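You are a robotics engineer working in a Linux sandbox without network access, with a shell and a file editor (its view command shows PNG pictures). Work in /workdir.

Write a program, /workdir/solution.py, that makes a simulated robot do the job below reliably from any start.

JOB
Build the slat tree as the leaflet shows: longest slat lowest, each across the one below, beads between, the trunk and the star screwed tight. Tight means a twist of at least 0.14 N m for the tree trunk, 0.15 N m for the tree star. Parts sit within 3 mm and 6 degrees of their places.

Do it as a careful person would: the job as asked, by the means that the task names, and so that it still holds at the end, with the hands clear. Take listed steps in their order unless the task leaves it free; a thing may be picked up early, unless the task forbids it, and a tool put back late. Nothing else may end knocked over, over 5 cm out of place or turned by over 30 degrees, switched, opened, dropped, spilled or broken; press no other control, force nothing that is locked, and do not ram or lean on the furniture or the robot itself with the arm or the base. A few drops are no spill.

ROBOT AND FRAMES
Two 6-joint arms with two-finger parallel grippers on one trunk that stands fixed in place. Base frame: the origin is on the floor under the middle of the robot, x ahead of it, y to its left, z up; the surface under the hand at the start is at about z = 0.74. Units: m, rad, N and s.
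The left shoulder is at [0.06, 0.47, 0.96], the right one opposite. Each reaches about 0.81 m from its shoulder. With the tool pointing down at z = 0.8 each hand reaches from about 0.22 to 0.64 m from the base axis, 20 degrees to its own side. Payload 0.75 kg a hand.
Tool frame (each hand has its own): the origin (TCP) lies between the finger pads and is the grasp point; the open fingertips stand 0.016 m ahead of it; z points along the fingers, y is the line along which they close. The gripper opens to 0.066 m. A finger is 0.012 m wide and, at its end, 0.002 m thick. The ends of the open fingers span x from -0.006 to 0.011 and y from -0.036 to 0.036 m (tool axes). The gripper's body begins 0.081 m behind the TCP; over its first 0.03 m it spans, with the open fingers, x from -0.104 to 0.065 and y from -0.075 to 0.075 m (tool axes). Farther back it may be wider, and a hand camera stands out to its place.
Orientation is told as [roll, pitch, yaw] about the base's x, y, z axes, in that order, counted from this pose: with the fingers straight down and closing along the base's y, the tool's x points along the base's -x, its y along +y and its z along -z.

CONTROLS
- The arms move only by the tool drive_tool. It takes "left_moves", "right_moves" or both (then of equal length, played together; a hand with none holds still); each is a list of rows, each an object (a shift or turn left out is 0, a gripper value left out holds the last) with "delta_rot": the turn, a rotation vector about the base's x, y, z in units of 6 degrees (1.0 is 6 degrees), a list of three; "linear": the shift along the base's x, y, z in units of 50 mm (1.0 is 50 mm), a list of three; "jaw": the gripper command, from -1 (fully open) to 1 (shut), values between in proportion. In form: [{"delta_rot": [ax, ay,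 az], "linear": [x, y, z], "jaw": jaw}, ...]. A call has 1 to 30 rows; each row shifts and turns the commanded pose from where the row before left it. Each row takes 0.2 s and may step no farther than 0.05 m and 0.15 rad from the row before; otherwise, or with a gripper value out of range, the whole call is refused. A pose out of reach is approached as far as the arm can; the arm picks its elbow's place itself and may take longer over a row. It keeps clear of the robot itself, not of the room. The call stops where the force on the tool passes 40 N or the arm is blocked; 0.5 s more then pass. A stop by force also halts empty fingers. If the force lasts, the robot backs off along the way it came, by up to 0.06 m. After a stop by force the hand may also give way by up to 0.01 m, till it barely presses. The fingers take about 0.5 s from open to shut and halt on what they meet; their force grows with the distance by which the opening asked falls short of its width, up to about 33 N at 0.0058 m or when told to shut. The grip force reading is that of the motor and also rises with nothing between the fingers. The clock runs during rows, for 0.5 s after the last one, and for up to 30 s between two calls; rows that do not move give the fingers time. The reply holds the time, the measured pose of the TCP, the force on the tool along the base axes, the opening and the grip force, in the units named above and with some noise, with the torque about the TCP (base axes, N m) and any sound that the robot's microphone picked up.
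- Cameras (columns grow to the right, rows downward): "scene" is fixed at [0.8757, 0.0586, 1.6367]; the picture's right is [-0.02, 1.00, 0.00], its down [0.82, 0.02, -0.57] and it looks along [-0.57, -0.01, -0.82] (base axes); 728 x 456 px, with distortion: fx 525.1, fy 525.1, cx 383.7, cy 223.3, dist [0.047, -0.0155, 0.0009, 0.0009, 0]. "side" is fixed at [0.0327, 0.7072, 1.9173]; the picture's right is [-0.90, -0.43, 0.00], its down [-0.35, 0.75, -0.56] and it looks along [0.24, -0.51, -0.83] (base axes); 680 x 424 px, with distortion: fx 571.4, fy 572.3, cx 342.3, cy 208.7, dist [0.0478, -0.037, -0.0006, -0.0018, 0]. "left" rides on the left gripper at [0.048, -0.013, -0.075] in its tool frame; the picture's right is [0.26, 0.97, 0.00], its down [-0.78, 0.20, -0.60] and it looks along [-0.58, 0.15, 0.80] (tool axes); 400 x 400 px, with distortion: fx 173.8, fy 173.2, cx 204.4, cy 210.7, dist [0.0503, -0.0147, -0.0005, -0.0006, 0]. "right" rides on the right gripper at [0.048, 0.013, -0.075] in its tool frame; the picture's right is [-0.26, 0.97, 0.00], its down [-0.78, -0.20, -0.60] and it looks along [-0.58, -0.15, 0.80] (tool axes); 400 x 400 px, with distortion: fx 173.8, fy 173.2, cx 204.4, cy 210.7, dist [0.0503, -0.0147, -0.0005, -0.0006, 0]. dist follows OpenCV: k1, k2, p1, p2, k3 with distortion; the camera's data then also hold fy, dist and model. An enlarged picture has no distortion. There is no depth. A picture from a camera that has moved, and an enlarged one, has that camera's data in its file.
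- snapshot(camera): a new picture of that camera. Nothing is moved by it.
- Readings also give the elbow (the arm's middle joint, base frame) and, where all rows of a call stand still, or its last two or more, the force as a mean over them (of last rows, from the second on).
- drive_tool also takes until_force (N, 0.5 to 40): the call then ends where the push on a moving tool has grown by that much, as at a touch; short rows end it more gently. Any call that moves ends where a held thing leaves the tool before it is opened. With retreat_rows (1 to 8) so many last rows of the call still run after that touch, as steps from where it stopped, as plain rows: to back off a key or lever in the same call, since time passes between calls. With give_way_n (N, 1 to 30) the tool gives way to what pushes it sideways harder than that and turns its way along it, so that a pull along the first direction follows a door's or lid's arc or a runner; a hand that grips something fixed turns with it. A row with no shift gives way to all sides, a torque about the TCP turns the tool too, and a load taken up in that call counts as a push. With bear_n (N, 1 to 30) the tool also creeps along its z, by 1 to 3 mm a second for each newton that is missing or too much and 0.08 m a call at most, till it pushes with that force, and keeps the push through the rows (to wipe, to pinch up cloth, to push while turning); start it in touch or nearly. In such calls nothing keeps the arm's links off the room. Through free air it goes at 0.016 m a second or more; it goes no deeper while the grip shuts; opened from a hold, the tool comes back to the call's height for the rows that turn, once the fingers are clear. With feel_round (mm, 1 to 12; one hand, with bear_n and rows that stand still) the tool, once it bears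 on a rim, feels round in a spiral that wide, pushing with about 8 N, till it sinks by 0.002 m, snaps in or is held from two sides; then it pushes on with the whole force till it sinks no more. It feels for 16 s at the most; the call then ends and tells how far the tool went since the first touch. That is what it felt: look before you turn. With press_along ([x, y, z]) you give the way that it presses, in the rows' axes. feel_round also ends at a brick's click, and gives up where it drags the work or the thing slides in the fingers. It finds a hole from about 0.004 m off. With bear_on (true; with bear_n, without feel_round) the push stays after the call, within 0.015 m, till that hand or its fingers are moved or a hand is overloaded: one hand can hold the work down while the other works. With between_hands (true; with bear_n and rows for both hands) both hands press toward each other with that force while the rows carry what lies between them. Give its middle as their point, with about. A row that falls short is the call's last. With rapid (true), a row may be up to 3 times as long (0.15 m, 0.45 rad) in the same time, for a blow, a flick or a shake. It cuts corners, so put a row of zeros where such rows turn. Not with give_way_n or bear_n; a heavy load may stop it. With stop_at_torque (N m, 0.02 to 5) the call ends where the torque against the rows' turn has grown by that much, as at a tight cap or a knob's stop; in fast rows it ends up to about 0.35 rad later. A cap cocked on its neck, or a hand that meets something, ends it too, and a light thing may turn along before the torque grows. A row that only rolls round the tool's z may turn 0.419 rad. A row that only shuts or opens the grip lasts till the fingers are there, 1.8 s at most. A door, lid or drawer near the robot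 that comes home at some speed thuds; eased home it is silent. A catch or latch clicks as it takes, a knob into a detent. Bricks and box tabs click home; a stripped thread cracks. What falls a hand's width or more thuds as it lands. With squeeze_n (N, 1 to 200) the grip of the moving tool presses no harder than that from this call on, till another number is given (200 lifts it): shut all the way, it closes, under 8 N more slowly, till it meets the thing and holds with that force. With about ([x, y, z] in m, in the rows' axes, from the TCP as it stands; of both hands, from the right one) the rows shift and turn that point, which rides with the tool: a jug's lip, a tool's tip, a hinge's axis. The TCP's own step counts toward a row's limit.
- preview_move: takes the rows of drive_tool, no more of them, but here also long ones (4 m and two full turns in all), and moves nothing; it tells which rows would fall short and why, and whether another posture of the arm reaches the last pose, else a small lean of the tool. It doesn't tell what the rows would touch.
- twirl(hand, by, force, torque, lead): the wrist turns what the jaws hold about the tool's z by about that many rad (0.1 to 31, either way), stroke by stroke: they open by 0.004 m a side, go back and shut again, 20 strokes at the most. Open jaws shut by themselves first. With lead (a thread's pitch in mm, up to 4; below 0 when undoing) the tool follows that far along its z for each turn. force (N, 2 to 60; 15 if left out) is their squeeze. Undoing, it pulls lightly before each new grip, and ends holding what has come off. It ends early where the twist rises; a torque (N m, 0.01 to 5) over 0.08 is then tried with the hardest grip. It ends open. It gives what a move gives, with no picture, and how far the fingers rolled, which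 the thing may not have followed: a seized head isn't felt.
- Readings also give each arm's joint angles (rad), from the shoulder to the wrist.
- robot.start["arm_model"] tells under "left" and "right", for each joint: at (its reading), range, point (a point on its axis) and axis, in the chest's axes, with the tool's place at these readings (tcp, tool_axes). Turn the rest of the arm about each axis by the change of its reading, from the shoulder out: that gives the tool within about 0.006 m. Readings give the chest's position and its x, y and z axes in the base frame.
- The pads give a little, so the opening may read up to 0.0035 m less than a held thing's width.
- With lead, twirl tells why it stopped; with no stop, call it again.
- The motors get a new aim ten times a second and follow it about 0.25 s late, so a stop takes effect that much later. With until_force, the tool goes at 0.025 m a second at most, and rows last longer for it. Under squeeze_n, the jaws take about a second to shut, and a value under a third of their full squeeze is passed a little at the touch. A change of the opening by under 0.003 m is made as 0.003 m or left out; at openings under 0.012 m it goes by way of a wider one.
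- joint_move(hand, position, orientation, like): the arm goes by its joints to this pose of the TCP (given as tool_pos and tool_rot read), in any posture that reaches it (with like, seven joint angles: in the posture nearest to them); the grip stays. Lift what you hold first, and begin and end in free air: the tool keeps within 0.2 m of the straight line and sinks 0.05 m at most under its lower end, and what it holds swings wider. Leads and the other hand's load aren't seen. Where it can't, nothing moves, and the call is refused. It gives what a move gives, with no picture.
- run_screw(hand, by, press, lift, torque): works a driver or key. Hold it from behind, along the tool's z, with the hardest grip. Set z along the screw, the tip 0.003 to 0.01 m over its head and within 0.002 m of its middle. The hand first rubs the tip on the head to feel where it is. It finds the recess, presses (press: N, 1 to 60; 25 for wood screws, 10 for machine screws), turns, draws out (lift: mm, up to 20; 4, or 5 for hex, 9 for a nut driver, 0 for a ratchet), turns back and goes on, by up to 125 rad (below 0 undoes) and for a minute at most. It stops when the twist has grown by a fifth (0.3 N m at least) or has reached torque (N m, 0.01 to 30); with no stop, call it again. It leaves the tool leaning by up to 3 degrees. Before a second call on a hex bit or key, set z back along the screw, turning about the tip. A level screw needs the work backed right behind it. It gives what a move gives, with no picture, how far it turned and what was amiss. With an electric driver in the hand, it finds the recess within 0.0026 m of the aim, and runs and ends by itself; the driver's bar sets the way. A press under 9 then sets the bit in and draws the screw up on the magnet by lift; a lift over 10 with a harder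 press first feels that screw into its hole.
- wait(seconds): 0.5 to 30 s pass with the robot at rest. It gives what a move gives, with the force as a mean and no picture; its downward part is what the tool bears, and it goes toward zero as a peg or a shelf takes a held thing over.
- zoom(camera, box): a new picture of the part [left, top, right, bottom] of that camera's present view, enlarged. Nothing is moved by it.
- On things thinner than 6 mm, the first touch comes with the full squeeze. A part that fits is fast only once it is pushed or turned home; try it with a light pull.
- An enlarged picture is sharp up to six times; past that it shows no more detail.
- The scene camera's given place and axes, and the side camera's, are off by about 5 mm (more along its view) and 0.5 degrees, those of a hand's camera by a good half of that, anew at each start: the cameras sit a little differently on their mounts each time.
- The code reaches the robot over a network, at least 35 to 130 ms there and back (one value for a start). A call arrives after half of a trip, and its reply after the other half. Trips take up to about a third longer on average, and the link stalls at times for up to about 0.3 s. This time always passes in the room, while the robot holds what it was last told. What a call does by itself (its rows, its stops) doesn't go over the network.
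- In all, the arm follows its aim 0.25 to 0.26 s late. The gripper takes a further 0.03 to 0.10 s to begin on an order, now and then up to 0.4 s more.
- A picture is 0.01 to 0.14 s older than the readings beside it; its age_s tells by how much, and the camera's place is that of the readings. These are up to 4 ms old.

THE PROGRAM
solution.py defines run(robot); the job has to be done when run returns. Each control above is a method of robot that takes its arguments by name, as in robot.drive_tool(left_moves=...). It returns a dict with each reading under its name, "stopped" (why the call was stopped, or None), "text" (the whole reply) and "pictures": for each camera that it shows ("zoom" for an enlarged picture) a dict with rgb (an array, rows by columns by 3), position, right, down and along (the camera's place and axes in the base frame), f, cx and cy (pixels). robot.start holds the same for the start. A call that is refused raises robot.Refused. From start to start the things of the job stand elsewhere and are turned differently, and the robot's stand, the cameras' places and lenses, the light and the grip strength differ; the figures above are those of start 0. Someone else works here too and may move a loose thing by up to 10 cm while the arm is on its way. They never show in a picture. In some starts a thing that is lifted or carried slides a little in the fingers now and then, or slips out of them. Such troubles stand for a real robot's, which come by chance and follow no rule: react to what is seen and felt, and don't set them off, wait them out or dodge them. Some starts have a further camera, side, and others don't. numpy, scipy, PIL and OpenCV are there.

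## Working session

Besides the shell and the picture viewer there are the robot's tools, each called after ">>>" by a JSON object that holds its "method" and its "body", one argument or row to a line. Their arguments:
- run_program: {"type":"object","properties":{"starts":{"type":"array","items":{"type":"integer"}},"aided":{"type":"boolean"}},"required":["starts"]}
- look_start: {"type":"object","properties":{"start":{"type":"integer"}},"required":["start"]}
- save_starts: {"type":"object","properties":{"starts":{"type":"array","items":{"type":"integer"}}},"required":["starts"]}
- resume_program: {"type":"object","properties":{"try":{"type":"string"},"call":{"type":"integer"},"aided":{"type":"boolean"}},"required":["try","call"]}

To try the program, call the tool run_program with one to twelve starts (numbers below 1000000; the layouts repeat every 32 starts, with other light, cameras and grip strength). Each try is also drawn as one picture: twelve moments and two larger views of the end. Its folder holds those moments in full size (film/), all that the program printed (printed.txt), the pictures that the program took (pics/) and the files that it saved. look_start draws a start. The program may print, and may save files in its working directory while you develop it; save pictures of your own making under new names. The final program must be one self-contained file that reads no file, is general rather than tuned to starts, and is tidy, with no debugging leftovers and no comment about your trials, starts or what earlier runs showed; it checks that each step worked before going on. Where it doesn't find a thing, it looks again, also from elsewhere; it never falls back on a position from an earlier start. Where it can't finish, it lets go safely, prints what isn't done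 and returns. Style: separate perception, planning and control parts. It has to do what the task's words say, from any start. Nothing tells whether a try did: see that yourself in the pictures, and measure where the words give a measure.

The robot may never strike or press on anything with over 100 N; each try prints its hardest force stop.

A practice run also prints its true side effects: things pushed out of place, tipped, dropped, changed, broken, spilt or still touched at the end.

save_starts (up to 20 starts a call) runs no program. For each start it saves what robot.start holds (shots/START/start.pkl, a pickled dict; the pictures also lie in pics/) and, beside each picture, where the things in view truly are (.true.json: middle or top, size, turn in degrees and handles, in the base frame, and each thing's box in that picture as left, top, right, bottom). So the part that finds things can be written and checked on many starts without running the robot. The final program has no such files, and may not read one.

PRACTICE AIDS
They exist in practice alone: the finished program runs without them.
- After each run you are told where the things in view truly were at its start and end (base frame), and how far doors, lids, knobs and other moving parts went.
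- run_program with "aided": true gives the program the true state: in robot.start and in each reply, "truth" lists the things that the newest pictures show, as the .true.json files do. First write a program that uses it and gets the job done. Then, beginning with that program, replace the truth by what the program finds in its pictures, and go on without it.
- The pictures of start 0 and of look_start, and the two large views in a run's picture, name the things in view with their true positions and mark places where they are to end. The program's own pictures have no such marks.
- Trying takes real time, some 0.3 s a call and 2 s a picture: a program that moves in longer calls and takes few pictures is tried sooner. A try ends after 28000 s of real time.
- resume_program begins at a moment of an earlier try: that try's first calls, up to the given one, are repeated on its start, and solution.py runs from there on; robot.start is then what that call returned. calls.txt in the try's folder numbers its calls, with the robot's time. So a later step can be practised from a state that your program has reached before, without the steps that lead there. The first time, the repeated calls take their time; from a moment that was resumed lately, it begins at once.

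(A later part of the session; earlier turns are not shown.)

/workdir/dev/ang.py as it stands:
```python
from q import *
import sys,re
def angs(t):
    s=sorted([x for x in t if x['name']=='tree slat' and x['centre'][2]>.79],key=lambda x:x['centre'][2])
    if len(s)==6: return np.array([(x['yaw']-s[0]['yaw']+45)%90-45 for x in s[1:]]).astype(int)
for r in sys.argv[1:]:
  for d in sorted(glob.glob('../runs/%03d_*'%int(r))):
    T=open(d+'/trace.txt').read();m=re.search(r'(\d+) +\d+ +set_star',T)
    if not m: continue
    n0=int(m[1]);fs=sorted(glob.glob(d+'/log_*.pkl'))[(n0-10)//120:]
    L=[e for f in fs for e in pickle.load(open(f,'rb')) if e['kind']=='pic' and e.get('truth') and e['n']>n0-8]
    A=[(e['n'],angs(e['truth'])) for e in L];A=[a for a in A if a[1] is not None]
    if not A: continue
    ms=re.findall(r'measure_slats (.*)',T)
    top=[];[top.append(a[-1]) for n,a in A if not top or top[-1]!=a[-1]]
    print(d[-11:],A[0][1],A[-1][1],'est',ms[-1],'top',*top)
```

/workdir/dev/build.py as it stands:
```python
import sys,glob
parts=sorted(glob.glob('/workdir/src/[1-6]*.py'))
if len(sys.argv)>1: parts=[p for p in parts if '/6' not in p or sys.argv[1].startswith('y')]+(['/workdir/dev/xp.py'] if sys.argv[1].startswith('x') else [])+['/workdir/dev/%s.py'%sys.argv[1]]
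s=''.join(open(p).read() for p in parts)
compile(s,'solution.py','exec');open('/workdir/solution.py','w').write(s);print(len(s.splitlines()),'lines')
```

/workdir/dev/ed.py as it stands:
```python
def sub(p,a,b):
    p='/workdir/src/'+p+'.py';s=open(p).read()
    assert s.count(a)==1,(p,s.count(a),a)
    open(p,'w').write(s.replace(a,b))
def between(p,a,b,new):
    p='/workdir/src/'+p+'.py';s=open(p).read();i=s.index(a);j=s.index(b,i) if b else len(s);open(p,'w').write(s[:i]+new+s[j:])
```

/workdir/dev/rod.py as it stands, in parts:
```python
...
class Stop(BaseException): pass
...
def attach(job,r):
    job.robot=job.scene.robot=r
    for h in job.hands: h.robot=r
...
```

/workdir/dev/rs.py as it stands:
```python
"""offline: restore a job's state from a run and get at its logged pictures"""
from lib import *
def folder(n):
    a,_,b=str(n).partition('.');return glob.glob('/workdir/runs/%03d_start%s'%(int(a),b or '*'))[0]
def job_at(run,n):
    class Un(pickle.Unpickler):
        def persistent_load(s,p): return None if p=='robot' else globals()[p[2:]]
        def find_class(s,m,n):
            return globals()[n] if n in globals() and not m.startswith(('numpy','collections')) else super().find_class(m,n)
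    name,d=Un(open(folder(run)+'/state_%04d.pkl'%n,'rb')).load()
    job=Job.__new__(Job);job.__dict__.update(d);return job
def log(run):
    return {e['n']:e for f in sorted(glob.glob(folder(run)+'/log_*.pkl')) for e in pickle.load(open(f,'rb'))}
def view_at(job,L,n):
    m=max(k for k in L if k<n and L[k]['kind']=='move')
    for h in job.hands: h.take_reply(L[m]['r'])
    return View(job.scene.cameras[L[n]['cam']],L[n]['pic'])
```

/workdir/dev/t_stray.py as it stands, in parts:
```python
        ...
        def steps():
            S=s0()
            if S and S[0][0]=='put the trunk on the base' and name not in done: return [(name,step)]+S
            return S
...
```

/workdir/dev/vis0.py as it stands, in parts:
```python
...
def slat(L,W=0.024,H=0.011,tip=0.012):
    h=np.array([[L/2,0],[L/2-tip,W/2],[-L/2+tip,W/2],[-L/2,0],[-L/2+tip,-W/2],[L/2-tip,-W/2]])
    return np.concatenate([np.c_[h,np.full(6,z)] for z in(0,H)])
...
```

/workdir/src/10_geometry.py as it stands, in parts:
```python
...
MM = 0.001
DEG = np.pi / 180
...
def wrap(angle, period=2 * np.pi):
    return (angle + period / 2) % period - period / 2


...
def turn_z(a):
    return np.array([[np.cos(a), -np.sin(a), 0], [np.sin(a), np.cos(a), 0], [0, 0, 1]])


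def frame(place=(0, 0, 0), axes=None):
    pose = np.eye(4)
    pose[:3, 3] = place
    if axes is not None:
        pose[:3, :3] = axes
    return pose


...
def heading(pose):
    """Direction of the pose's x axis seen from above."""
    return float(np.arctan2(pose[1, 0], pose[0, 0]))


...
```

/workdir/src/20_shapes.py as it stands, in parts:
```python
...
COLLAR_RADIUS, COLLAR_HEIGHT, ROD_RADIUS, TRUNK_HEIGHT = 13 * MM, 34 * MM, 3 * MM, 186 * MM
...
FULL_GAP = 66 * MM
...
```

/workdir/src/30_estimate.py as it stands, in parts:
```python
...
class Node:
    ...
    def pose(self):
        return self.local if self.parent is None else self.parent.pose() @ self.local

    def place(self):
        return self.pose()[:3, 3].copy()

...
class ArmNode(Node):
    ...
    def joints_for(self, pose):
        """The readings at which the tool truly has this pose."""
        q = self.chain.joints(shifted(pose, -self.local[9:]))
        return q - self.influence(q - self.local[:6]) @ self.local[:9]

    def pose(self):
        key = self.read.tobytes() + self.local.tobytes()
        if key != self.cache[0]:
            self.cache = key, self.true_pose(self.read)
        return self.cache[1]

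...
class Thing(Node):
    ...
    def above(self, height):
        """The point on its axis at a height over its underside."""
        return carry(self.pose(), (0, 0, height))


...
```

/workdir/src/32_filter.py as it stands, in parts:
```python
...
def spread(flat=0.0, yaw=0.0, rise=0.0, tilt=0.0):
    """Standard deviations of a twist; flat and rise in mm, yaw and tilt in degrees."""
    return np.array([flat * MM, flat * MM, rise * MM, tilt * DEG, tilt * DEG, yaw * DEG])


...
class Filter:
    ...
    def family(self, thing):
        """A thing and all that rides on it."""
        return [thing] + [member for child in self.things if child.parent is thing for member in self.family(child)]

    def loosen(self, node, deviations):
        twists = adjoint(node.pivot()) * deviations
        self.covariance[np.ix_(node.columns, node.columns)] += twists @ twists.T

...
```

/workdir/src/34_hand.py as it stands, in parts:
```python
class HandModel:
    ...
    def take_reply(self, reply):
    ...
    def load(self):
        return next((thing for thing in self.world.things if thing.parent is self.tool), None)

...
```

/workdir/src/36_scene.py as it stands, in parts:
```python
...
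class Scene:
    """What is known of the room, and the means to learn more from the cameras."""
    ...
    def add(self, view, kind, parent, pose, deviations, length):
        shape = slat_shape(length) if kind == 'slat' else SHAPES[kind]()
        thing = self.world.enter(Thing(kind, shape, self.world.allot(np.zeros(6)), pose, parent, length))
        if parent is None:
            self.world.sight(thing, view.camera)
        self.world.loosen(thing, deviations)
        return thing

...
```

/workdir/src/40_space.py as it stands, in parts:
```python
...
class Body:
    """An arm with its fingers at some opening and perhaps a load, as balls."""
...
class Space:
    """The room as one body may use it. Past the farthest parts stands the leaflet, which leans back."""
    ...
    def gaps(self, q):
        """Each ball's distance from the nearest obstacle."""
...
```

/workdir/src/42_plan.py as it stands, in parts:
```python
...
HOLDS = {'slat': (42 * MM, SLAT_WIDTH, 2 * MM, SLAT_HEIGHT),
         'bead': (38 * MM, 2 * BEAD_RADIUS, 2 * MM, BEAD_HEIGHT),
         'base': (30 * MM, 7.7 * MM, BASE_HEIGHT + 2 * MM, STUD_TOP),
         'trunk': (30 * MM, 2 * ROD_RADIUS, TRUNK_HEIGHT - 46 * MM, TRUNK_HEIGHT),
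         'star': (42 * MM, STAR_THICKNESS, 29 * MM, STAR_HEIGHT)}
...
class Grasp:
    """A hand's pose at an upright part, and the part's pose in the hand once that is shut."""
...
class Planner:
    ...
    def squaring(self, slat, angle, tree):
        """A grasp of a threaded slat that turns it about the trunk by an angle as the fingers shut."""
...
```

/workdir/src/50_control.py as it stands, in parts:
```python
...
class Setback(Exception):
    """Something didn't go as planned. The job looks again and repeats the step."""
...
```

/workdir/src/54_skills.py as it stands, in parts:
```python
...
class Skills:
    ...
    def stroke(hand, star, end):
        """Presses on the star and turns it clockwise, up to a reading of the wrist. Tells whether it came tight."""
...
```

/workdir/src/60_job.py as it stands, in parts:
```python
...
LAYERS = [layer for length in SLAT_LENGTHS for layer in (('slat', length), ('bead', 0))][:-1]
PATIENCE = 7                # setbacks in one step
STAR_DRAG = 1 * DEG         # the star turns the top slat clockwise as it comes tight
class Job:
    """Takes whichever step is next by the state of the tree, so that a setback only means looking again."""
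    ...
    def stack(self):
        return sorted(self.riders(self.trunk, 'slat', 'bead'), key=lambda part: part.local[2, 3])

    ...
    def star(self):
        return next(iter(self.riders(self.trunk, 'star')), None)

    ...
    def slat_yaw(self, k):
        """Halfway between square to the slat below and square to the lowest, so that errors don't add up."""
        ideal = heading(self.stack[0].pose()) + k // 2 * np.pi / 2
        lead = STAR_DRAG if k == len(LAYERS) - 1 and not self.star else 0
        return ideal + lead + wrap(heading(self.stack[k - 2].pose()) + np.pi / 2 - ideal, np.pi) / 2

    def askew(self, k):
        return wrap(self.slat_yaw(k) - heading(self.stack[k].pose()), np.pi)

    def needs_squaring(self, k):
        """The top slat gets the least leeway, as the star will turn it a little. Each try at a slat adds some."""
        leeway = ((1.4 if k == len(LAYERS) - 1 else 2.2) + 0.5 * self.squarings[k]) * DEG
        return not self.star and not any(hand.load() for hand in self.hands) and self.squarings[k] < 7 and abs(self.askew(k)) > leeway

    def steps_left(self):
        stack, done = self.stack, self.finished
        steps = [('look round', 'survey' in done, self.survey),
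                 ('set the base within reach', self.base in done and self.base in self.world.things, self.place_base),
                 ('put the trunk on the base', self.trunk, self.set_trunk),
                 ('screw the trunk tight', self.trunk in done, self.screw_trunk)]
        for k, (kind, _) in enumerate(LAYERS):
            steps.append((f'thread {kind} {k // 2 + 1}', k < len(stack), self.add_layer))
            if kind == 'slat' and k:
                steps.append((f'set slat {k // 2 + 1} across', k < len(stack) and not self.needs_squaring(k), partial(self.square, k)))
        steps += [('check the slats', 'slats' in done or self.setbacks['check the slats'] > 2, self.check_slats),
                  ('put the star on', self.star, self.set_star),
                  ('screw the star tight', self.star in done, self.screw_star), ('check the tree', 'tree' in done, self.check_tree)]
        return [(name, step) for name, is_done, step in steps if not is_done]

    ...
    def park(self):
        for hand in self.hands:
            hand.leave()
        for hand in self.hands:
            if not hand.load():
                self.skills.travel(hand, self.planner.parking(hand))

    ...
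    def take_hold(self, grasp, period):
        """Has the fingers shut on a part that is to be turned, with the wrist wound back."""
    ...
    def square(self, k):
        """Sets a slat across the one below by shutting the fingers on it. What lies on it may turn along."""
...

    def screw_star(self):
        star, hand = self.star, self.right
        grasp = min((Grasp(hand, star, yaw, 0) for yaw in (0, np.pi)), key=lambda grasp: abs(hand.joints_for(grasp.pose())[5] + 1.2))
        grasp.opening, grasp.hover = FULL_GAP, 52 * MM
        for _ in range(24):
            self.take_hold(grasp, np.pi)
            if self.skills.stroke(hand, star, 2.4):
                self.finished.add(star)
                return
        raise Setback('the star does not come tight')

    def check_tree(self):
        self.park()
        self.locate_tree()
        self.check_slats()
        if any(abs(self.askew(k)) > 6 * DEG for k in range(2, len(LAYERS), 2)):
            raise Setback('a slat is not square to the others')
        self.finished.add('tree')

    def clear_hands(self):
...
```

```bash
cd /workdir/dev; python ang.py 29 30 32 33 2>&1 | sed 's/est.*top/top/' | cut -c1-110; grep -n "def squaring" -A22 ../src/42_plan.py
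```

```text
29_start100 [1 1 0 0 2] [ 2  2  0 -1  0] top 2 1 2 1 2 0
29_start101 [2 1 1 1 2] [1 1 1 0 1] top 2 1 2 3 2 1
29_start103 [ 1  3  2 -2  2] [ 1  2  2 -3  0] top 2 1 2 0
29_start104 [ 0 -1  1  1  2] [ 0 -1  0 -1  0] top 2 1 2 1 2 1 0
29_start105 [ 0 -1 -1  2  0] [ 0 -1 -1  2  0] top 0
29_start106 [0 1 1 2 1] [1 1 1 2 1] top 1
29_start108 [1 0 1 0 1] [ 1  0  1 -1  1] top 1 2 3 2 1
29_start109 [2 2 1 0 2] [ 1  1  0 -1  0] top 2 1 2 3 0
029_start66 [1 0 0 0 4] [ 1  0 -1 -2  2] top 4 5 4 5 2
029_start98 [-1  1  0  0  1] [-1  1  0 -1 -1] top 1 -1
30_start110 [ 0  0  1 -2 -1] [ 1  1  1 -3 -1] top -1 0 -1
30_start111 [-1  0  1  1  2] [-1  0  0  1  5] top 2 1 5 6 7 5
30_start112 [-2 -2 -1 -3  3] [-1 -1  0 -3  2] top 3 2 3 2 3 2
30_start113 [ 0  0 -1 -1  2] [ 0  0 -1 -1  0] top 2 1 0
30_start114 [-2  0 -2 -2  0] [-2  0 -2 -2 -2] top 0 -2
30_start115 [-2  0 -2  0  2] [-2 -1 -3 -1  0] top 2 1 2 0
30_start116 [-1 -1 -1  1  3] [-1  0 -1  1  0] top 3 2 3 2 1 0
30_start117 [-2  0  0 -1  1] [-1  1  0 -2 -1] top 1 0 1 -1
30_start118 [-2 -3 -2  1  1] [-1 -2 -1  0 -1] top 1 0 -1
30_start119 [-1 -1  1 -2  4] [-1 -1  0 -3  2] top 4 3 4 2
30_start120 [ 0  1 -2 -1  1] [ 0  2 -1 -1  2] top 1 2 3 4 3 4 2
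30_start121 [ 0 -2  1  1  0] [ 0 -2  0  1 -1] top 0 1 -1
32_start122 [-1 -1 -2 -1 -1] [ 0 -1 -2 -1 -2] top -1 0 -1 0 -2
32_start123 [-2  0  0 -2 -1] [-2 -1 -1 -3 -2] top -1 0 -1 -2
32_start124 [ 0  1  1  0 -1] [ 0  0  0 -1 -2] top -1 0 -1 -2
32_start125 [-1 -2  0  0  0] [-1 -1  1  0 -1] top 0 1 0 1 -1
32_start126 [ 0  0  1 -1  1] [ 0 -1  0 -1 -2] top 1 -1 -2
32_start127 [0 0 1 1 1] [1 1 2 1 3] top 1 2 3 4 3
32_start128 [2 2 2 1 1] [ 1  1  1  0 -1] top 1 0 -1
32_start129 [ 1 -1  1  0  0] [ 1 -1  0 -1 -2] top 0 1 0 -2
32_start130 [-1 -1 -2 -2  0] [-1  0 -2 -3 -2] top 0 1 0 1 -2
32_start131 [0 0 0 0 0] [ 0  0 -1 -2 -3] top 0 1 2 1 2 0 -3
32_start132 [0 1 1 0 1] [ 1  1  0 -2 -1] top 1 0 1 0 -1
32_start133 [1 0 1 1 1] [1 1 2 0 1] top 1 2 1 2 1
33_start134 [1 0 1 1 2] [1 0 1 0 0] top 2 1 2 0
33_start135 [ 1  1  0  1 -1] [ 1  2 -1 -1 -4] top -1 0 -1 0 -1 0 -1 -4
33_start136 [1 0 0 0 1] [ 0  0 -1 -2 -2] top 1 0 1 0 -2
33_start137 [-1  0  0  0  0] [0 0 0 0 0] top 0 -1 1 2 1 0
33_start138 [-1  1  0  0  0] [ 0  1  0 -2 -5] top 0 -2 -3 -2 -5
33_start139 [-1  0  2  0  1] [-1 -1  1 -2 -3] top 1 0 1 0 1 -3
33_start140 [2 1 1 1 2] [1 0 0 0 0] top 2 1 2 1 2 0
33_start141 [1 2 2 1 1] [2 2 2 0 1] top 1 2 3 1
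33_start142 [1 1 2 3 3] [1 1 2 2 2] top 3 2 3 2 4 2
33_start143 [1 0 0 0 1] [ 2  0  0  0 -1] top 1 0 -1 0 -1
33_start145 [ 0 -1  0 -1  0] [ 0 -1  0 -2 -1] top 0 -1 0 1 -1
182:    def squaring(self, slat, angle, tree):
183-        """A grasp of a threaded slat that turns it about the trunk by an angle as the fingers shut."""
184-        options = [Grasp(hand, slat, yaw, lean, offset) for hand in self.hands for yaw in (0, np.pi) for lean in LEANS
185-                   for offset in np.array([0, 15, -15, 28, -28, 42, -42, 56, -56]) * MM if abs(offset) < slat.length / 2 - 16 * MM]
186-        for grasp in options:
187-            grasp.local = frame(axes=turn_z(angle)) @ grasp.local
188-            grasp.hover = max(grasp.hover, TRUNK_HEIGHT - slat.local[2, 3] + 20 * MM)
189-        return self.best_grasp(options, spared=[thing for thing in tree if thing.place()[2] < slat.place()[2]])
190-
191-    def raking(self, thing):
192-        options = [Rake(hand, thing, turned * DEG, lean * DEG) for hand in self.hands if not hand.load()
193-                   for turned in (0, 12, -12) for lean in (30, 37, 43, 50, -30, -37, -43, -50)]
194-        return self.best_grasp(options, lambda rake: Space(self.scene, Body(rake.hand, rake.opening), [thing]).cost(
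195-            [shifted(rake.pose(), share * Rake.WAY) for share in (0.5, 1)]))
196-
197-    def free_places(self, thing):
198-        """Poses on the table, amid the kit's other parts and clear of them, of the work and of strange things."""
199-        marks, own = self.scene.marks(), balls_of(thing.kind, thing.length)
200-        low, high = np.maximum(marks.min(0), (0.27, -1)), marks.max(0)
201-        others = np.vstack([other.balls() for other in self.scene.world.things if other is not thing]
202-                           + [np.r_[self.work_spot, TABLE_Z, 0.085], self.scene.clutter])
203-        for x in np.arange(low[0], high[0], 0.02):
204-            for y in np.arange(low[1], high[1], 0.02):
```

```bash
cd /workdir; sed -n 1,181p src/42_plan.py; grep -n "def star_shape" -A16 src/20_shapes.py; grep -nE "^[A-Z_, ]+ = " src/20_shapes.py src/10_geometry.py | cut -c1-170
```

```text
# ======================================================================================
# Planning, 2: grasps, stances and places
# ======================================================================================

HOVER = 35 * MM
PRESS_GAP, PRESSING_TIPS = 14 * MM, (8 * MM, 0, FINGERTIP)
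ANY_YAW = np.arange(24) * 15 * DEG
LEANS = np.array([0, 15, -15, 25, -25, 35, -35, 43, 50]) * DEG
# The hand's opening, the part's width in it, and the heights of the fingertips and of the part's top.
HOLDS = {'slat': (42 * MM, SLAT_WIDTH, 2 * MM, SLAT_HEIGHT),
         'bead': (38 * MM, 2 * BEAD_RADIUS, 2 * MM, BEAD_HEIGHT),
         'base': (30 * MM, 7.7 * MM, BASE_HEIGHT + 2 * MM, STUD_TOP),
         'trunk': (30 * MM, 2 * ROD_RADIUS, TRUNK_HEIGHT - 46 * MM, TRUNK_HEIGHT),
         'star': (42 * MM, STAR_THICKNESS, 29 * MM, STAR_HEIGHT)}
# Out at the end of the reach a flat part may be taken askew (turn, roll): the fingers set it straight.
SKEWS = {'slat': [(s * a, t * b) for a, b in ((0, 7), (0, 11), (0, 15), (10, 0), (10, 7), (14, 11)) for s in (-1, 1) for t in (-1, 1)],
         'star': [(s * a, t * b) for a, b in ((14, 0), (28, 0), (28, 6), (36, 8)) for s in (-1, 1) for t in (-1, 1)]}
# Where on its axis a lying part is pinched, and its width there.
GIRDLES = {'bead': (BEAD_HEIGHT / 2, 2 * BEAD_RADIUS), 'trunk': (100 * MM, 2 * ROD_RADIUS), 'star': (47.6 * MM, 53 * MM)}
BACK_TO_TCP = frame((0, 0, -PAD))


def pinch_rise(lean):
    """How far the pinch lies above the lowest corner of the fingertips."""
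    return (FINGERTIP - PAD) * np.cos(lean) + 7 * MM * abs(np.sin(lean))


class Grasp:
    """A hand's pose at an upright part, and the part's pose in the hand once that is shut."""

    def __init__(self, hand, thing, yaw, lean, offset=0.0, skew=0.0, roll=0.0):
        self.hand, self.thing, self.style, self.roll = hand, thing, (hand.name, lean, offset), roll
        self.opening, self.width, tips, top = HOLDS[thing.kind]
        self.hover = top - tips + HOVER
        if roll and thing.kind == 'slat':       # the upper fingertip must still reach down the slat's side
            self.opening, tips = self.width + 10 * MM + 40 * MM * abs(skew), 0.7 * MM
        pinch = np.array([offset, 0, tips + pinch_rise(lean)])
        self.grip = inverse(frame(pinch, tool_axes(0, lean)) @ BACK_TO_TCP)
        self.local = frame(turn_z(yaw) @ pinch + UP * self.opening / 2 * abs(np.sin(roll)),
                           turn_z(skew) @ turn_x(roll) @ tool_axes(yaw, lean)) @ BACK_TO_TCP
        self.cost = 0.5 * abs(lean) + 12 * abs(offset) + 3 * abs(skew) + 6 * abs(roll)

    def pose(self, rise=0.0):
        return shifted(self.thing.pose() @ self.local, rise * UP)

    def approach(self):
        return [self.pose(rise) for rise in np.linspace(self.hover, 0, 2 + int(self.hover / (25 * MM)))]


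class SideGrasp(Grasp):
    """A grasp of a lying part. The fingers lean toward its underside, which for a bead may be either end."""

    def __init__(self, hand, thing, lean, flipped):
        self.hand, self.thing, self.style, self.roll, self.cost = hand, thing, (hand.name, lean, 0.0), 0.0, 0.0
        height, self.width = GIRDLES[thing.kind]
        self.opening, self.hover = min(self.width + 20 * MM, FULL_GAP), 55 * MM
        pose = thing.pose() @ (frame((0, 0, BEAD_HEIGHT), turn_x(np.pi)) if flipped else np.eye(4))
        pinch, yaw = carry(pose, (0, 0, height)), np.arctan2(-pose[1, 2], -pose[0, 2])
        pinch[2] = max(pinch[2], TABLE_Z + 1.5 * MM + pinch_rise(lean))
        tool = frame(pinch, tool_axes(yaw + np.pi * (lean < 0), lean)) @ BACK_TO_TCP
        self.local, self.grip = inverse(thing.pose()) @ tool, inverse(tool) @ pose


class Rake(Grasp):
    """A corner of the shut fingertips in the hole of a part that lies too near the deck, leaning away from that."""

    WAY = np.array([75 * MM, 0, 0])

    def __init__(self, hand, thing, turned, lean):
        self.hand, self.thing, self.style, self.cost = hand, thing, (hand.name, lean, 0.0), abs(turned) + abs(abs(lean) - 43 * DEG)
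        self.opening, self.hover = 0.0, 45 * MM
        axes, half = tool_axes(turned + np.pi * (lean > 0), lean), HOLDS[thing.kind][3] / 2
        top = thing.above(half) + (BEAD_RADIUS if thing.lying() else half) * UP
        self.local = inverse(thing.pose()) @ frame(top - axes @ (np.sign(lean) * 6 * MM, 0, FINGERTIP), axes)

    def pose(self, rise=0.0):
        return shifted(super().pose(rise), (0.8 * rise, 0, 0))


class Target:
    """Where a load has to come down: on a point, with one of some headings, and how deep from there."""

    def __init__(self, point, yaws=ANY_YAW, depth=0.0, spared=(), upright=False, screwed=False, tilt=np.eye(3)):
        self.point, self.yaws, self.depth, self.spared, self.tilt = point, yaws, depth, spared, tilt
        self.upright, self.screwed = upright, screwed      # to be held from above; to be turned clockwise then
        self.offset = np.zeros(3)

    def pose(self, yaw, rise=0.0):
        return frame(self.point() + self.offset + rise * UP, turn_z(yaw) @ self.tilt)

    def sunk(self, load):
        return self.point()[2] - load.place()[2]


def press_pose(base, yaw, lean):
    """Both fingertips on the base's top, near the rim."""
    axes = tool_axes(yaw, lean)
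    return frame(base.above(BASE_HEIGHT) - 38 * MM * level(yaw) - axes @ PRESSING_TIPS, axes)


def press_approach(base, yaw, lean):
    pose = press_pose(base, yaw, lean)
    return [shifted(pose, MM * (up * UP - back * level(yaw))) for up, back in ((35, 55), (14, 10), (7, 2), (2, 0))]


def collar_pose(base, yaw, lean, back=0.0):
    return frame(base.above(BASE_HEIGHT + 20 * MM), tool_axes(yaw, lean)) @ frame((0, 0, -back))


class Planner:
    def __init__(self, scene):
        self.scene, self.hands = scene, scene.world.hands
        self.work_spot, self.parkings = None, {}
        self.tried = Counter()      # things and their styles of grasp, so that a repeat may differ

    def lowering(self, hand, thing, grip, target, start=None):
        """The cost, the heading and the depth of the best way down to a target with a load."""
        if target.upright and slant(grip) > 8 * DEG:
            return np.inf, None, None
        space = Space(self.scene, Body(hand, HOLDS[thing.kind][1], thing, grip), target.spared)
        rises = np.r_[HOVER, HOVER / 2, -np.linspace(0, target.depth, int(np.ceil(target.depth / (10 * MM))) + 1)]
        options, best = [], (np.inf, None, None)
        for yaw in target.yaws:
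            q = hand.joints_for(target.pose(yaw, HOVER) @ inverse(grip))
            if start is not None and target.screwed and slant(grip) < 8 * DEG:
                options.append((strain(q), abs(q[5] + 2.4), yaw))
            else:
                options.append((strain(q), 0 if start is None else 0.4 * np.abs(q - start)[3:].max(), yaw))
        for least, detour, yaw in sorted(options, key=lambda option: option[0] + option[1]):
            if least + detour >= best[0]:
                break
            costs = space.costs([target.pose(yaw, rise) @ inverse(grip) for rise in rises])
            if len(costs) >= min(len(rises), 6):
                depth = -rises[len(costs) - 1]
                cost = max(costs[:3]) + detour + 15 * max(0.0, target.depth - depth - 45 * MM)
                best = min(best, (cost, yaw, depth), key=lambda option: option[0])
        return best

    def grasps(self, thing, hands):
        if thing.lying():
            return [SideGrasp(hand, thing, lean, flipped) for hand in hands for lean in np.r_[LEANS, -DEG, 56 * DEG]
                    for flipped in {False, thing.kind == 'bead'}]
        flat = thing.kind in SKEWS
        offsets = [d for d in np.array([0, 20, -20, 38, -38]) * MM if abs(d) <= max(0, thing.length / 2 - 35 * MM)]
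        skews = np.array([(0, 0)] + sorted(set(SKEWS.get(thing.kind, [])))) * DEG
        return [Grasp(hand, thing, yaw, lean, offset, *skew) for hand in hands for lean in LEANS
                for yaw in ((0, np.pi) if flat else ANY_YAW) for offset in offsets for skew in skews]

    def best_grasp(self, options, use=lambda grasp: 0.0, spared=(), rivals=None):
        """The cheapest of some grasps, counting the cost of what is to be done with it; or None."""
        ranked = sorted(((grasp.cost + strain(grasp.hand.joints_for(grasp.pose())), grasp) for grasp in options),
                        key=lambda option: option[0])
        best, best_cost, uses, spaces = None, np.inf, {}, {}
        for least, grasp in ranked:
            if least >= best_cost:
                break
            if least + uses.get(grasp.style, 0) >= best_cost:
                continue
            key = grasp.hand, grasp.opening
            if key not in spaces:
                spaces[key] = Space(self.scene, Body(*key), (grasp.thing, *spared), rivals)
            cost = grasp.cost + spaces[key].cost(grasp.approach())
            if cost < best_cost:
                if grasp.style not in uses:
                    uses[grasp.style] = use(grasp)
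                if cost + uses[grasp.style] < best_cost:
                    best, best_cost = grasp, cost + uses[grasp.style]
        return best

    def grasp_for(self, thing, target, hands):
        """A grasp that serves the target, else one by which the part can be laid where another does."""
        options = self.grasps(thing, [hand for hand in self.hands if not hand.load()])
        for grasp in options:
            grasp.cost += 0.3 * self.tried[thing, grasp.style]
        direct = target and self.best_grasp([grasp for grasp in options if grasp.hand in hands],
                                            lambda grasp: self.lowering(grasp.hand, thing, grasp.grip, target)[0])
        return direct or self.best_grasp(
            options, lambda grasp: 0 if self.resting_place(grasp.hand, thing, grasp.grip, target, hands) else np.inf)

121:def star_shape():
122-    middle = np.array([0, STAR_HEIGHT - STAR_RADIUS])
123-    pieces = [lathe([(11, 0), (11, 11), (8.5, 18), (5, 25)], 'yellow')]
124-    for k in range(5):
125-        corners = [middle + r * np.array([np.sin(a), np.cos(a)]) for r, a in
126-                   ((0, 0), (0.48 * STAR_RADIUS, (72 * k - 36) * DEG), (STAR_RADIUS, 72 * k * DEG),
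127-                    (0.48 * STAR_RADIUS, (72 * k + 36) * DEG))]
128-        pieces.append(Solid([[x, s * STAR_THICKNESS / 2, z] for x, z in corners for s in (-1, 1)], 'yellow'))
129-    return pieces
130-
131-
132-def holder_shape():
133-    return [box((-74.9, -30, 0), (74.9, 30, 15.3), 'wood')]
134-
135-
136-def finger_shape(side):
137-    """A finger in tool axes, with its pad on the plane y = 0, from sections (half width, y, y, z)."""
src/20_shapes.py:6:TABLE_Z = 0.74
src/20_shapes.py:7:BASE_RADIUS, BASE_HEIGHT, STUD_TOP = 47 * MM, 24.3 * MM, 36.4 * MM
src/20_shapes.py:8:COLLAR_RADIUS, COLLAR_HEIGHT, ROD_RADIUS, TRUNK_HEIGHT = 13 * MM, 34 * MM, 3 * MM, 186 * MM
src/20_shapes.py:9:SLAT_LENGTHS = [190 * MM, 165 * MM, 140 * MM, 115 * MM, 90 * MM, 65 * MM]
src/20_shapes.py:10:SLAT_WIDTH, SLAT_HEIGHT, HOLE_RADIUS = 23.6 * MM, 10.8 * MM, 3.5 * MM
src/20_shapes.py:11:BEAD_RADIUS, BEAD_HEIGHT = 10.3 * MM, 14.8 * MM
src/20_shapes.py:12:STAR_HEIGHT, STAR_RADIUS, STAR_THICKNESS = 67 * MM, 28 * MM, 11.3 * MM
src/20_shapes.py:13:TRUNK_SEAT, STAR_SEAT = 5 * MM, 8 * MM      # floors of the holder's two pockets
src/20_shapes.py:14:POCKET_OFFSET = 40 * MM
src/20_shapes.py:15:FINGERTIP = 16 * MM                         # ahead of the TCP
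src/20_shapes.py:16:PAD = 10 * MM                               # the middle of the pinch, ahead of the TCP
src/20_shapes.py:17:FULL_GAP = 66 * MM
src/20_shapes.py:143:DECK = box((-300, -700, 778), (181, 700, 841))    # the robot's own platform, in the base frame
src/20_shapes.py:146:PALM_BALLS = MM * np.array(
src/20_shapes.py:152:FINGER_BALLS = MM * np.array([(side * x, y, z, radius) for x, y, z, radius in (
src/10_geometry.py:25:MM = 0.001
src/10_geometry.py:26:DEG = np.pi / 180
src/10_geometry.py:27:UP = np.array([0.0, 0.0, 1.0])
src/10_geometry.py:28:POINTING_DOWN = np.diag([-1.0, 1.0, -1.0])
src/10_geometry.py:107:    TO_TOOL = np.array([[0.0, 0, 1], [0, 1, 0], [-1, 0, 0]])
```

```bash
cd /workdir; sed -n 1,125p src/40_space.py
```

```text
# ======================================================================================
# Planning, 1: clearances and routes
# ======================================================================================

TRAVEL_ROOM = 18 * MM


def strain(q):
    """How awkward a posture is; infinite near a joint's end, the arm's full stretch or a straight wrist."""
    if q[1] > -0.13 or not 0.38 < q[2] < 2.4 or not 0.25 < q[4] < 2.1 or np.abs(q).max() > 2.95:
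        return np.inf
    return 25 * max(0, q[1] + 0.17) + 2 * max(0, 0.75 - q[2]) + 2 * max(0, 0.6 - q[4]) + 0.25 * abs(q[3]) + 0.08 * abs(q[5])


def level(yaw):
    return np.array([np.cos(yaw), np.sin(yaw), 0.0])


def far_side(marks, y):
    """How far out the table is known to be free; the leaflet may stand a little askew."""
    return (marks[:, 0] - 0.14 * np.abs(y[:, None] - marks[:, 1])).max(1)


def clearances(balls, others):
    """Each ball's distance from the nearest of some others."""
    return (cdist(balls[:, :3], others[:, :3]) - others[:, 3]).min(1) - balls[:, 3]


class Body:
    """An arm with its fingers at some opening and perhaps a load, as balls."""

    def __init__(self, hand, gap, load=None, grip=None):
        self.hand, self.load = hand, load
        fingers = np.repeat(FINGER_BALLS + (0, gap / 2, 0, 0), 2, axis=0)
        fingers[::2, 1] *= -1
        self.riders = fingers[::-1]
        if load is not None:
            self.riders = np.vstack([self.riders, carry_balls(grip, balls_of(load.kind, load.length))])

    @classmethod
    def of(cls, hand):
        load = hand.load()
        return cls(hand, hand.gap, load, load and load.local)

    def balls(self, q):
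        arm = self.hand.body_balls(q) + (0, 0, 0, 4 * MM)
        return np.vstack([arm, carry_balls(self.hand.arm.true_pose(q), self.riders)])


class Space:
    """The room as one body may use it. Past the farthest parts stands the leaflet, which leans back."""

    def __init__(self, scene, body, spared=(), rivals=None, travelling=False):
        """Fingertips and load may touch the spared things. Rivals are balls of the other arm."""
        self.body, self.hand, self.marks, self.rivals = body, body.hand, scene.marks(), rivals
        self.travelling = travelling
        pieces = [(None, DECK.planes)]
        for thing in scene.world.things:
            if thing is not body.load and thing.parent not in [hand.tool for hand in scene.world.hands]:
                pieces += [(thing, solid.planes @ inverse(thing.pose())) for solid in thing.solids]
        self.planes = np.concatenate([planes for _, planes in pieces])
        self.starts = np.cumsum([0] + [len(planes) for _, planes in pieces[:-1]])
        count = len(body.balls(self.hand.arm.read))
        self.first_load = count - len(body.riders) + 2 * len(FINGER_BALLS)
        self.spared = np.outer(np.arange(count) >= self.first_load - 20, [thing in spared for thing, _ in pieces])

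    @classmethod
    def for_travel(cls, scene, hand):
        other = hand.other()
        return cls(scene, Body.of(hand), rivals=Body.of(other).balls(other.arm.read), travelling=True)

    def gaps(self, q):
        """Each ball's distance from the nearest obstacle."""
        balls = self.body.balls(q)
        x, y, z, radii = balls.T
        things = np.maximum.reduceat(balls[:, :3] @ self.planes[:, :3].T + self.planes[:, 3], self.starts, axis=1)
        wall = far_side(self.marks, y) + 0.055 + 0.45 * (z - TABLE_Z)
        floor = z - TABLE_Z + (-12 * MM if self.travelling else 8 * MM)
        if not self.travelling:
            floor[self.first_load:] = np.inf
        gaps = np.minimum(np.where(self.spared, np.inf, things).min(1), np.minimum(wall - x, floor))
        if self.rivals is not None:
            gaps = np.minimum(gaps, clearances(balls, self.rivals) + radii)
        if self.travelling and self.body.load is not None:     # a load is kept over the table
            k = self.first_load
            gaps[k] = min(gaps[k], x[k] + radii[k] + 2 * TRAVEL_ROOM - self.marks[:, 0].min())
        return gaps - radii

    def costs(self, poses):
        """Costs of a row of tool poses, as far as they are within reach and touch nothing."""
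        costs, last = [], None
        for pose in poses:
            q = self.hand.joints_for(pose)
            if strain(q) == np.inf or (last is not None and np.abs(q - last).max() > 0.9):
                break
            room, last = self.gaps(q).min(), q
            if room < 2 * MM:
                break
            costs.append(strain(q) + max(0.0, 1 - room / (10 * MM)))
        return costs

    def cost(self, poses):
        costs = self.costs(poses)
        return max(costs) if len(costs) == len(poses) else np.inf


class Router:
    """Finds a way through free air as straight legs in joint space, by a lazy graph search."""

    LEVERS = np.array([0.6, 0.6, 0.5, 0.25, 0.25, 0.12])

    def __init__(self, scene, hand, goal, room):
        self.hand, self.ends, self.room, self.random = hand, [hand.arm.read, goal], room, scene.world.random
        self.space = Space.for_travel(scene, hand)
        self.limits = [(self.space.body.balls(q)[:, :3], self.space.gaps(q) - 2 * MM) for q in self.ends]

    def free(self, q):
        """Near either end a ball may have as little room as it has there."""
        centres = self.space.body.balls(q)[:, :3]
        needed = [gaps + 0.1 * (self.room >= TRAVEL_ROOM) * np.linalg.norm(centres - there, axis=1) for there, gaps in self.limits]
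        return (self.space.gaps(q) >= np.minimum(np.minimum(*needed), self.room)).all()

    def free_leg(self, a, b):
```

```bash
cd /workdir/dev; cat > sq.py <<'E'
from rs import *
import time
for s in range(158,170):
    r='37.%d'%s;n=[int(l.split()[0]) for l in open(folder(r)+'/trace.txt') if l.split()[2:3]==['screw_star']][0]
    job=job_at(r,n);slat=job.stack[-1];star=job.star;l0=star.local;out=[]
    rel=wrap(heading(star.pose())-heading(slat.pose()),np.pi)
    for a in [rel]+list(np.arange(6)*30*DEG):
        star.local=l0@frame(axes=turn_z(a-rel));t=time.time()
        g=job.planner.squaring(slat,3*DEG,job.world.family(job.base))
        if g:
            sp=Space(job.scene,Body(g.hand,g.width),[p for p in job.world.family(job.base) if p is not star]);gap=sp.gaps(g.hand.joints_for(g.pose())).min()/MM
        out.append('%d:%s'%(a/DEG,'%s%d%+d(%.0f)'%(g.hand.name[0],round(g.style[1]/DEG),round(g.style[2]/MM),gap) if g else '-'))
    print(s,*out,'%.1fs'%(time.time()-t),flush=True)
E
python sq.py; sed -n 143,160p ../src/20_shapes.py
```

```text
158 14:l15-15(1) 0:r15-15(2) 29:l35+0(-3) 59:- 90:- 119:- 150:r43-15(1) 0.0s
159 -83:- 0:r15-15(3) 29:r35+0(-2) 59:- 90:- 119:- 150:- 0.0s
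160 30:r35+0(-3) 0:r15-15(3) 29:r35+0(-3) 59:- 90:l25-15(3) 119:- 150:- 0.0s
161 35:- 0:r15-15(3) 29:r35+0(-2) 59:- 90:- 119:- 150:- 0.0s
162 35:l35+0(-3) 0:r15-15(3) 29:r35+0(-3) 59:- 90:- 119:- 150:- 0.0s
163 40:- 0:r15-15(3) 29:r35+0(-2) 59:- 90:- 119:- 150:- 0.0s
164 36:- 0:r15-15(3) 29:l35+0(-3) 59:- 90:- 119:- 150:l43-15(1) 0.0s
165 24:r25+0(-1) 0:r15-15(2) 29:r35+0(-3) 59:- 90:l25-15(3) 119:- 150:r43-15(1) 0.0s
166 32:r35+0(-3) 0:r15-15(3) 29:l35+0(-3) 59:- 90:- 119:- 150:- 0.0s
167 21:r25+0(-1) 0:r15-15(4) 29:l35+0(-2) 59:- 90:- 119:- 150:- 0.0s
168 22:r25+0(-1) 0:r15-15(3) 29:l35+0(-2) 59:- 90:- 119:- 150:- 0.0s
169 -89:- 0:r15-15(3) 29:r35+0(-2) 59:- 90:- 119:- 150:- 0.0s
DECK = box((-300, -700, 778), (181, 700, 841))    # the robot's own platform, in the base frame

# Balls (x, y, z, radius) in tool axes: the finger rail, the wrist, the bracket and the camera.
PALM_BALLS = MM * np.array(
    [(x, y, -96, 17) for x in (-15, 15) for y in (-60, -36, -12, 12, 36, 60)]
    + [(0, 0, z, 32) for z in (-125, -150, -175, -200)]
    + [(-45, 0, -125, 20), (-80, -10, -110, 25), (-80, 10, -110, 25), (53, -13, -80, 13), (53, 13, -80, 13)], float)

# Balls that fill a finger, from its tip on, with its pad on the plane y = 0.
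FINGER_BALLS = MM * np.array([(side * x, y, z, radius) for x, y, z, radius in (
    (4, 1, 13, 3), (5, 2, 5, 4), (7, 4, -7, 5), (9, 7, -21, 7), (11, 11, -37, 9), (17, 17, -55, 13), (17, 17, -72, 13))
    for side in (-1, 1)], float)


def balls_of(kind, length):
    """Balls that roughly fill a part, the one at its middle first."""
    if kind == 'slat':
        ends = length / 2 / MM - 11
```

```bash
cd /workdir/dev; cat > e.py <<'E'
from ed import *
sub('60_job','''PATIENCE = 7 ''','''TOP = len(LAYERS) - 1
PATIENCE = 7 ''')
sub('60_job','''        lead = STAR_DRAG if k == len(LAYERS) - 1 and not self.star else 0
''','''        lead = STAR_DRAG if k == TOP and self.star not in self.finished else 0
''')
between('60_job','    def needs_squaring(','    def steps_left(','''    def needs_squaring(self, k, extra=0.0):
        """The top slat gets the least leeway, as the star will turn it a little. Each try at a slat adds some."""
        leeway = ((1.4 if k == TOP else 2.2) + 0.5 * self.squarings[k]) * DEG + extra
        return not any(hand.load() for hand in self.hands) and self.squarings[k] < 7 and abs(self.askew(k)) > leeway

''')
sub('60_job','''                steps.append((f'set slat {k // 2 + 1} across', k < len(stack) and not self.needs_squaring(k), partial(self.square, k)))
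''','''                across = self.star or (k < len(stack) and not self.needs_squaring(k))
                steps.append((f'set slat {k // 2 + 1} across', across, partial(self.square, k)))
''')
between('60_job','    def screw_star(','    def check_tree(','''    def screw_star(self):
        """Half a turn at a time. If the top slat is jolted askew, the star is left along it, so that the fingers can get by."""
        star, slat, hand = self.star, self.stack[TOP], self.right
        for _ in range(24):
            grasp = min((Grasp(hand, star, yaw, 0) for yaw in (0, np.pi)), key=lambda grasp: abs(hand.joints_for(grasp.pose())[5] + 1.2))
            grasp.opening, grasp.hover = FULL_GAP, 52 * MM
            self.world.loosen(slat, spread(0.1, 1.5))
            self.take_hold(grasp, np.pi)
            jolted = self.needs_squaring(TOP, 1.5 * DEG)
            way = (heading(star.pose()) - heading(slat.pose())) % np.pi if jolted else np.inf
            if self.skills.stroke(hand, star, min(2.4, hand.arm.read[5] + way)):
                self.finished.add(star)
                return
            if jolted:
                self.park()
                self.square(TOP)
        raise Setback('the star does not come tight')

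''')
sub('42_plan','''        for grasp in options:
            grasp.local = frame(axes=turn_z(angle)) @ grasp.local
            grasp.hover = max(grasp.hover, TRUNK_HEIGHT - slat.local[2, 3] + 20 * MM)
''','''        top = max(part.above(HOLDS[part.kind][3])[2] for part in tree)
        for grasp in options:
            grasp.local = frame(axes=turn_z(angle)) @ grasp.local
            grasp.hover = max(grasp.hover, top - slat.place()[2] + 20 * MM)
''')
E
python e.py; python sq.py; cat > trk.py <<'E'
"""offline replay of screw_star: how well is the top slat tracked"""
from rs import *
exec(open('rod.py').read().split('g=Scene.trace_rod')[0].split('import os,time')[1])
class Lax(Rep):
    def __getattr__(s,name):
        def f(**k):
            pic=name in('snapshot','zoom');e=s.L.get(s.n+1)
            if not pic and e['kind']=='pic': return s.last
            while pic and s.L.get(s.n+1,{}).get('kind')=='move':
                s.n+=1;s.last=s.L[s.n]['r']
                for h in s.job.hands: h.take_reply(s.last)
            s.n+=1;e=s.L.get(s.n)
            if e is None: raise Stop()
            if e['kind']=='move': s.last=e['r'];return e['r']
            s.truth=e['truth'];return dict(pictures={'zoom' if name=='zoom' else k['camera']:e['pic']})
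        return f
def ns(s,k,extra=0):
    S=sorted([x for x in s.robot.truth if x['name']=='tree slat'],key=lambda x:x['centre'][2]);y=[x['yaw'] for x in S]
    w=lambda a:(a+45)%90-45
    print('%.1f/%s'%(-s.askew(k)/DEG,'%.1f'%(w(y[5]-y[0])-1-w(y[4]-y[0])/2) if len(y)==6 else '?'),end=' ');return False
Job.needs_squaring=ns
for s in sys.argv[1:]:
    n=[int(l.split()[0]) for l in open(folder(s)+'/trace.txt') if l.split()[2:3]==['screw_star']][0]
    job=job_at(s,n);r=Lax(log(s),n);r.job=job;attach(job,r);print(s,'sq',job.squarings[10],end=' : ')
    try: job.screw_star()
    except (Stop,Setback) as e: print('stop',e,end='')
    print(flush=True)
E
python trk.py 37.{158..169}
```

```text
158 14:r25+0(-1) 0:r15-15(2) 29:l35+0(-3) 59:- 90:l35-15(2) 119:- 150:- 0.1s
159 -83:r35-15(2) 0:r15-15(3) 29:r35+0(-2) 59:- 90:r35-15(2) 119:- 150:- 0.1s
160 30:r35+0(-3) 0:r15-15(3) 29:r35+0(-3) 59:- 90:r35-15(2) 119:- 150:- 0.1s
161 35:- 0:r15-15(3) 29:r35+0(-2) 59:- 90:r35-15(2) 119:- 150:- 0.1s
162 35:l35+0(-3) 0:r15-15(3) 29:r35+0(-3) 59:- 90:r25-15(3) 119:- 150:- 0.1s
163 40:- 0:r15-15(3) 29:r35+0(-2) 59:- 90:r35-15(2) 119:- 150:- 0.1s
164 36:- 0:r15-15(3) 29:l35+0(-3) 59:- 90:r35-15(2) 119:- 150:- 0.1s
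165 24:r25+0(-1) 0:r15-15(2) 29:r35+0(-3) 59:- 90:r35-15(2) 119:- 150:- 0.1s
166 32:r35+0(-3) 0:r15-15(3) 29:l35+0(-3) 59:- 90:r35-15(2) 119:- 150:- 0.1s
167 21:r25+0(-1) 0:r15-15(4) 29:l43-15(0) 59:- 90:r25-15(3) 119:- 150:- 0.1s
168 22:r25+0(-1) 0:r15-15(3) 29:l50+15(-4) 59:- 90:r35-15(2) 119:- 150:- 0.1s
169 -89:r25-15(3) 0:r15-15(3) 29:r35+0(-2) 59:- 90:r35-15(2) 119:- 150:- 0.1s
37.158 sq 0 : 0.2/0.5 0.1/0.0 0.1/1.0 0.1/0.5 0.1/1.0 0.1/1.5 0.1/2.5 
37.159 sq 0 : 0.6/0.5 1.0/1.0 1.9/2.5 1.9/2.5 1.6/1.5 1.5/1.5 1.4/1.5 
37.160 sq 1 : 1.8/1.0 3.2/2.0 4.0/1.5 3.7/1.5 3.3/1.0 2.1/2.0 2.1/1.5 
37.161 sq 0 : 0.1/0.0 0.1/0.0 -0.2/0.5 0.3/0.5 0.4/0.5 0.7/0.5 0.6/1.5 
37.162 sq 0 : -0.7/0.5 0.1/0.5 -0.2/0.5 -0.2/0.5 -1.2/-0.5 -2.3/-2.5 -2.2/-2.5 
37.163 sq 1 : -0.2/0.0 0.7/0.5 -0.2/0.5 -0.5/-0.5 -1.0/-0.5 -0.9/-0.5 -0.6/-0.5 
37.164 sq 0 : 1.2/0.5 0.2/1.0 0.9/1.0 0.9/1.0 0.4/1.5 0.5/1.5 0.2/0.0 
37.165 sq 0 : -0.2/1.0 -0.2/0.5 -0.2/1.0 -0.2/1.5 -0.2/1.0 -0.2/0.5 -0.2/0.5 
37.166 sq 0 : -0.1/-0.5 -0.6/-0.5 -0.8/-0.5 -0.7/-0.5 -1.2/-0.5 -1.2/-0.5 -1.6/-0.5 
37.167 sq 0 : 1.0/1.5 1.0/0.5 1.0/0.5 1.0/1.5 1.0/1.5 1.0/1.0 0.5/0.5 
37.168 sq 0 : 0.7/1.0 0.7/1.0 0.7/1.0 0.7/1.0 0.7/1.0 0.7/0.0 0.7/1.0 
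37.169 sq 0 : -0.2/-0.5 2.4/3.0 3.8/4.0 4.0/3.5 4.3/4.0 4.3/4.0 4.2/4.0 
```

```bash
cd /workdir; cat > dev/opt.py <<'E'
def HOOK(job,spy):
    global STAR_DRAG
    STAR_DRAG=(6 if int(spy.start['left_tool_pos'][0]*1e4)%2 else -4)*DEG
    print('lead',round(STAR_DRAG/DEG))
    g=Job.screw_star
    def f(self):
        global STAR_DRAG
        STAR_DRAG=1*DEG
        return g(self)
    Job.screw_star=f
E
python dev/build.py y1
```

```text
2873 lines
```

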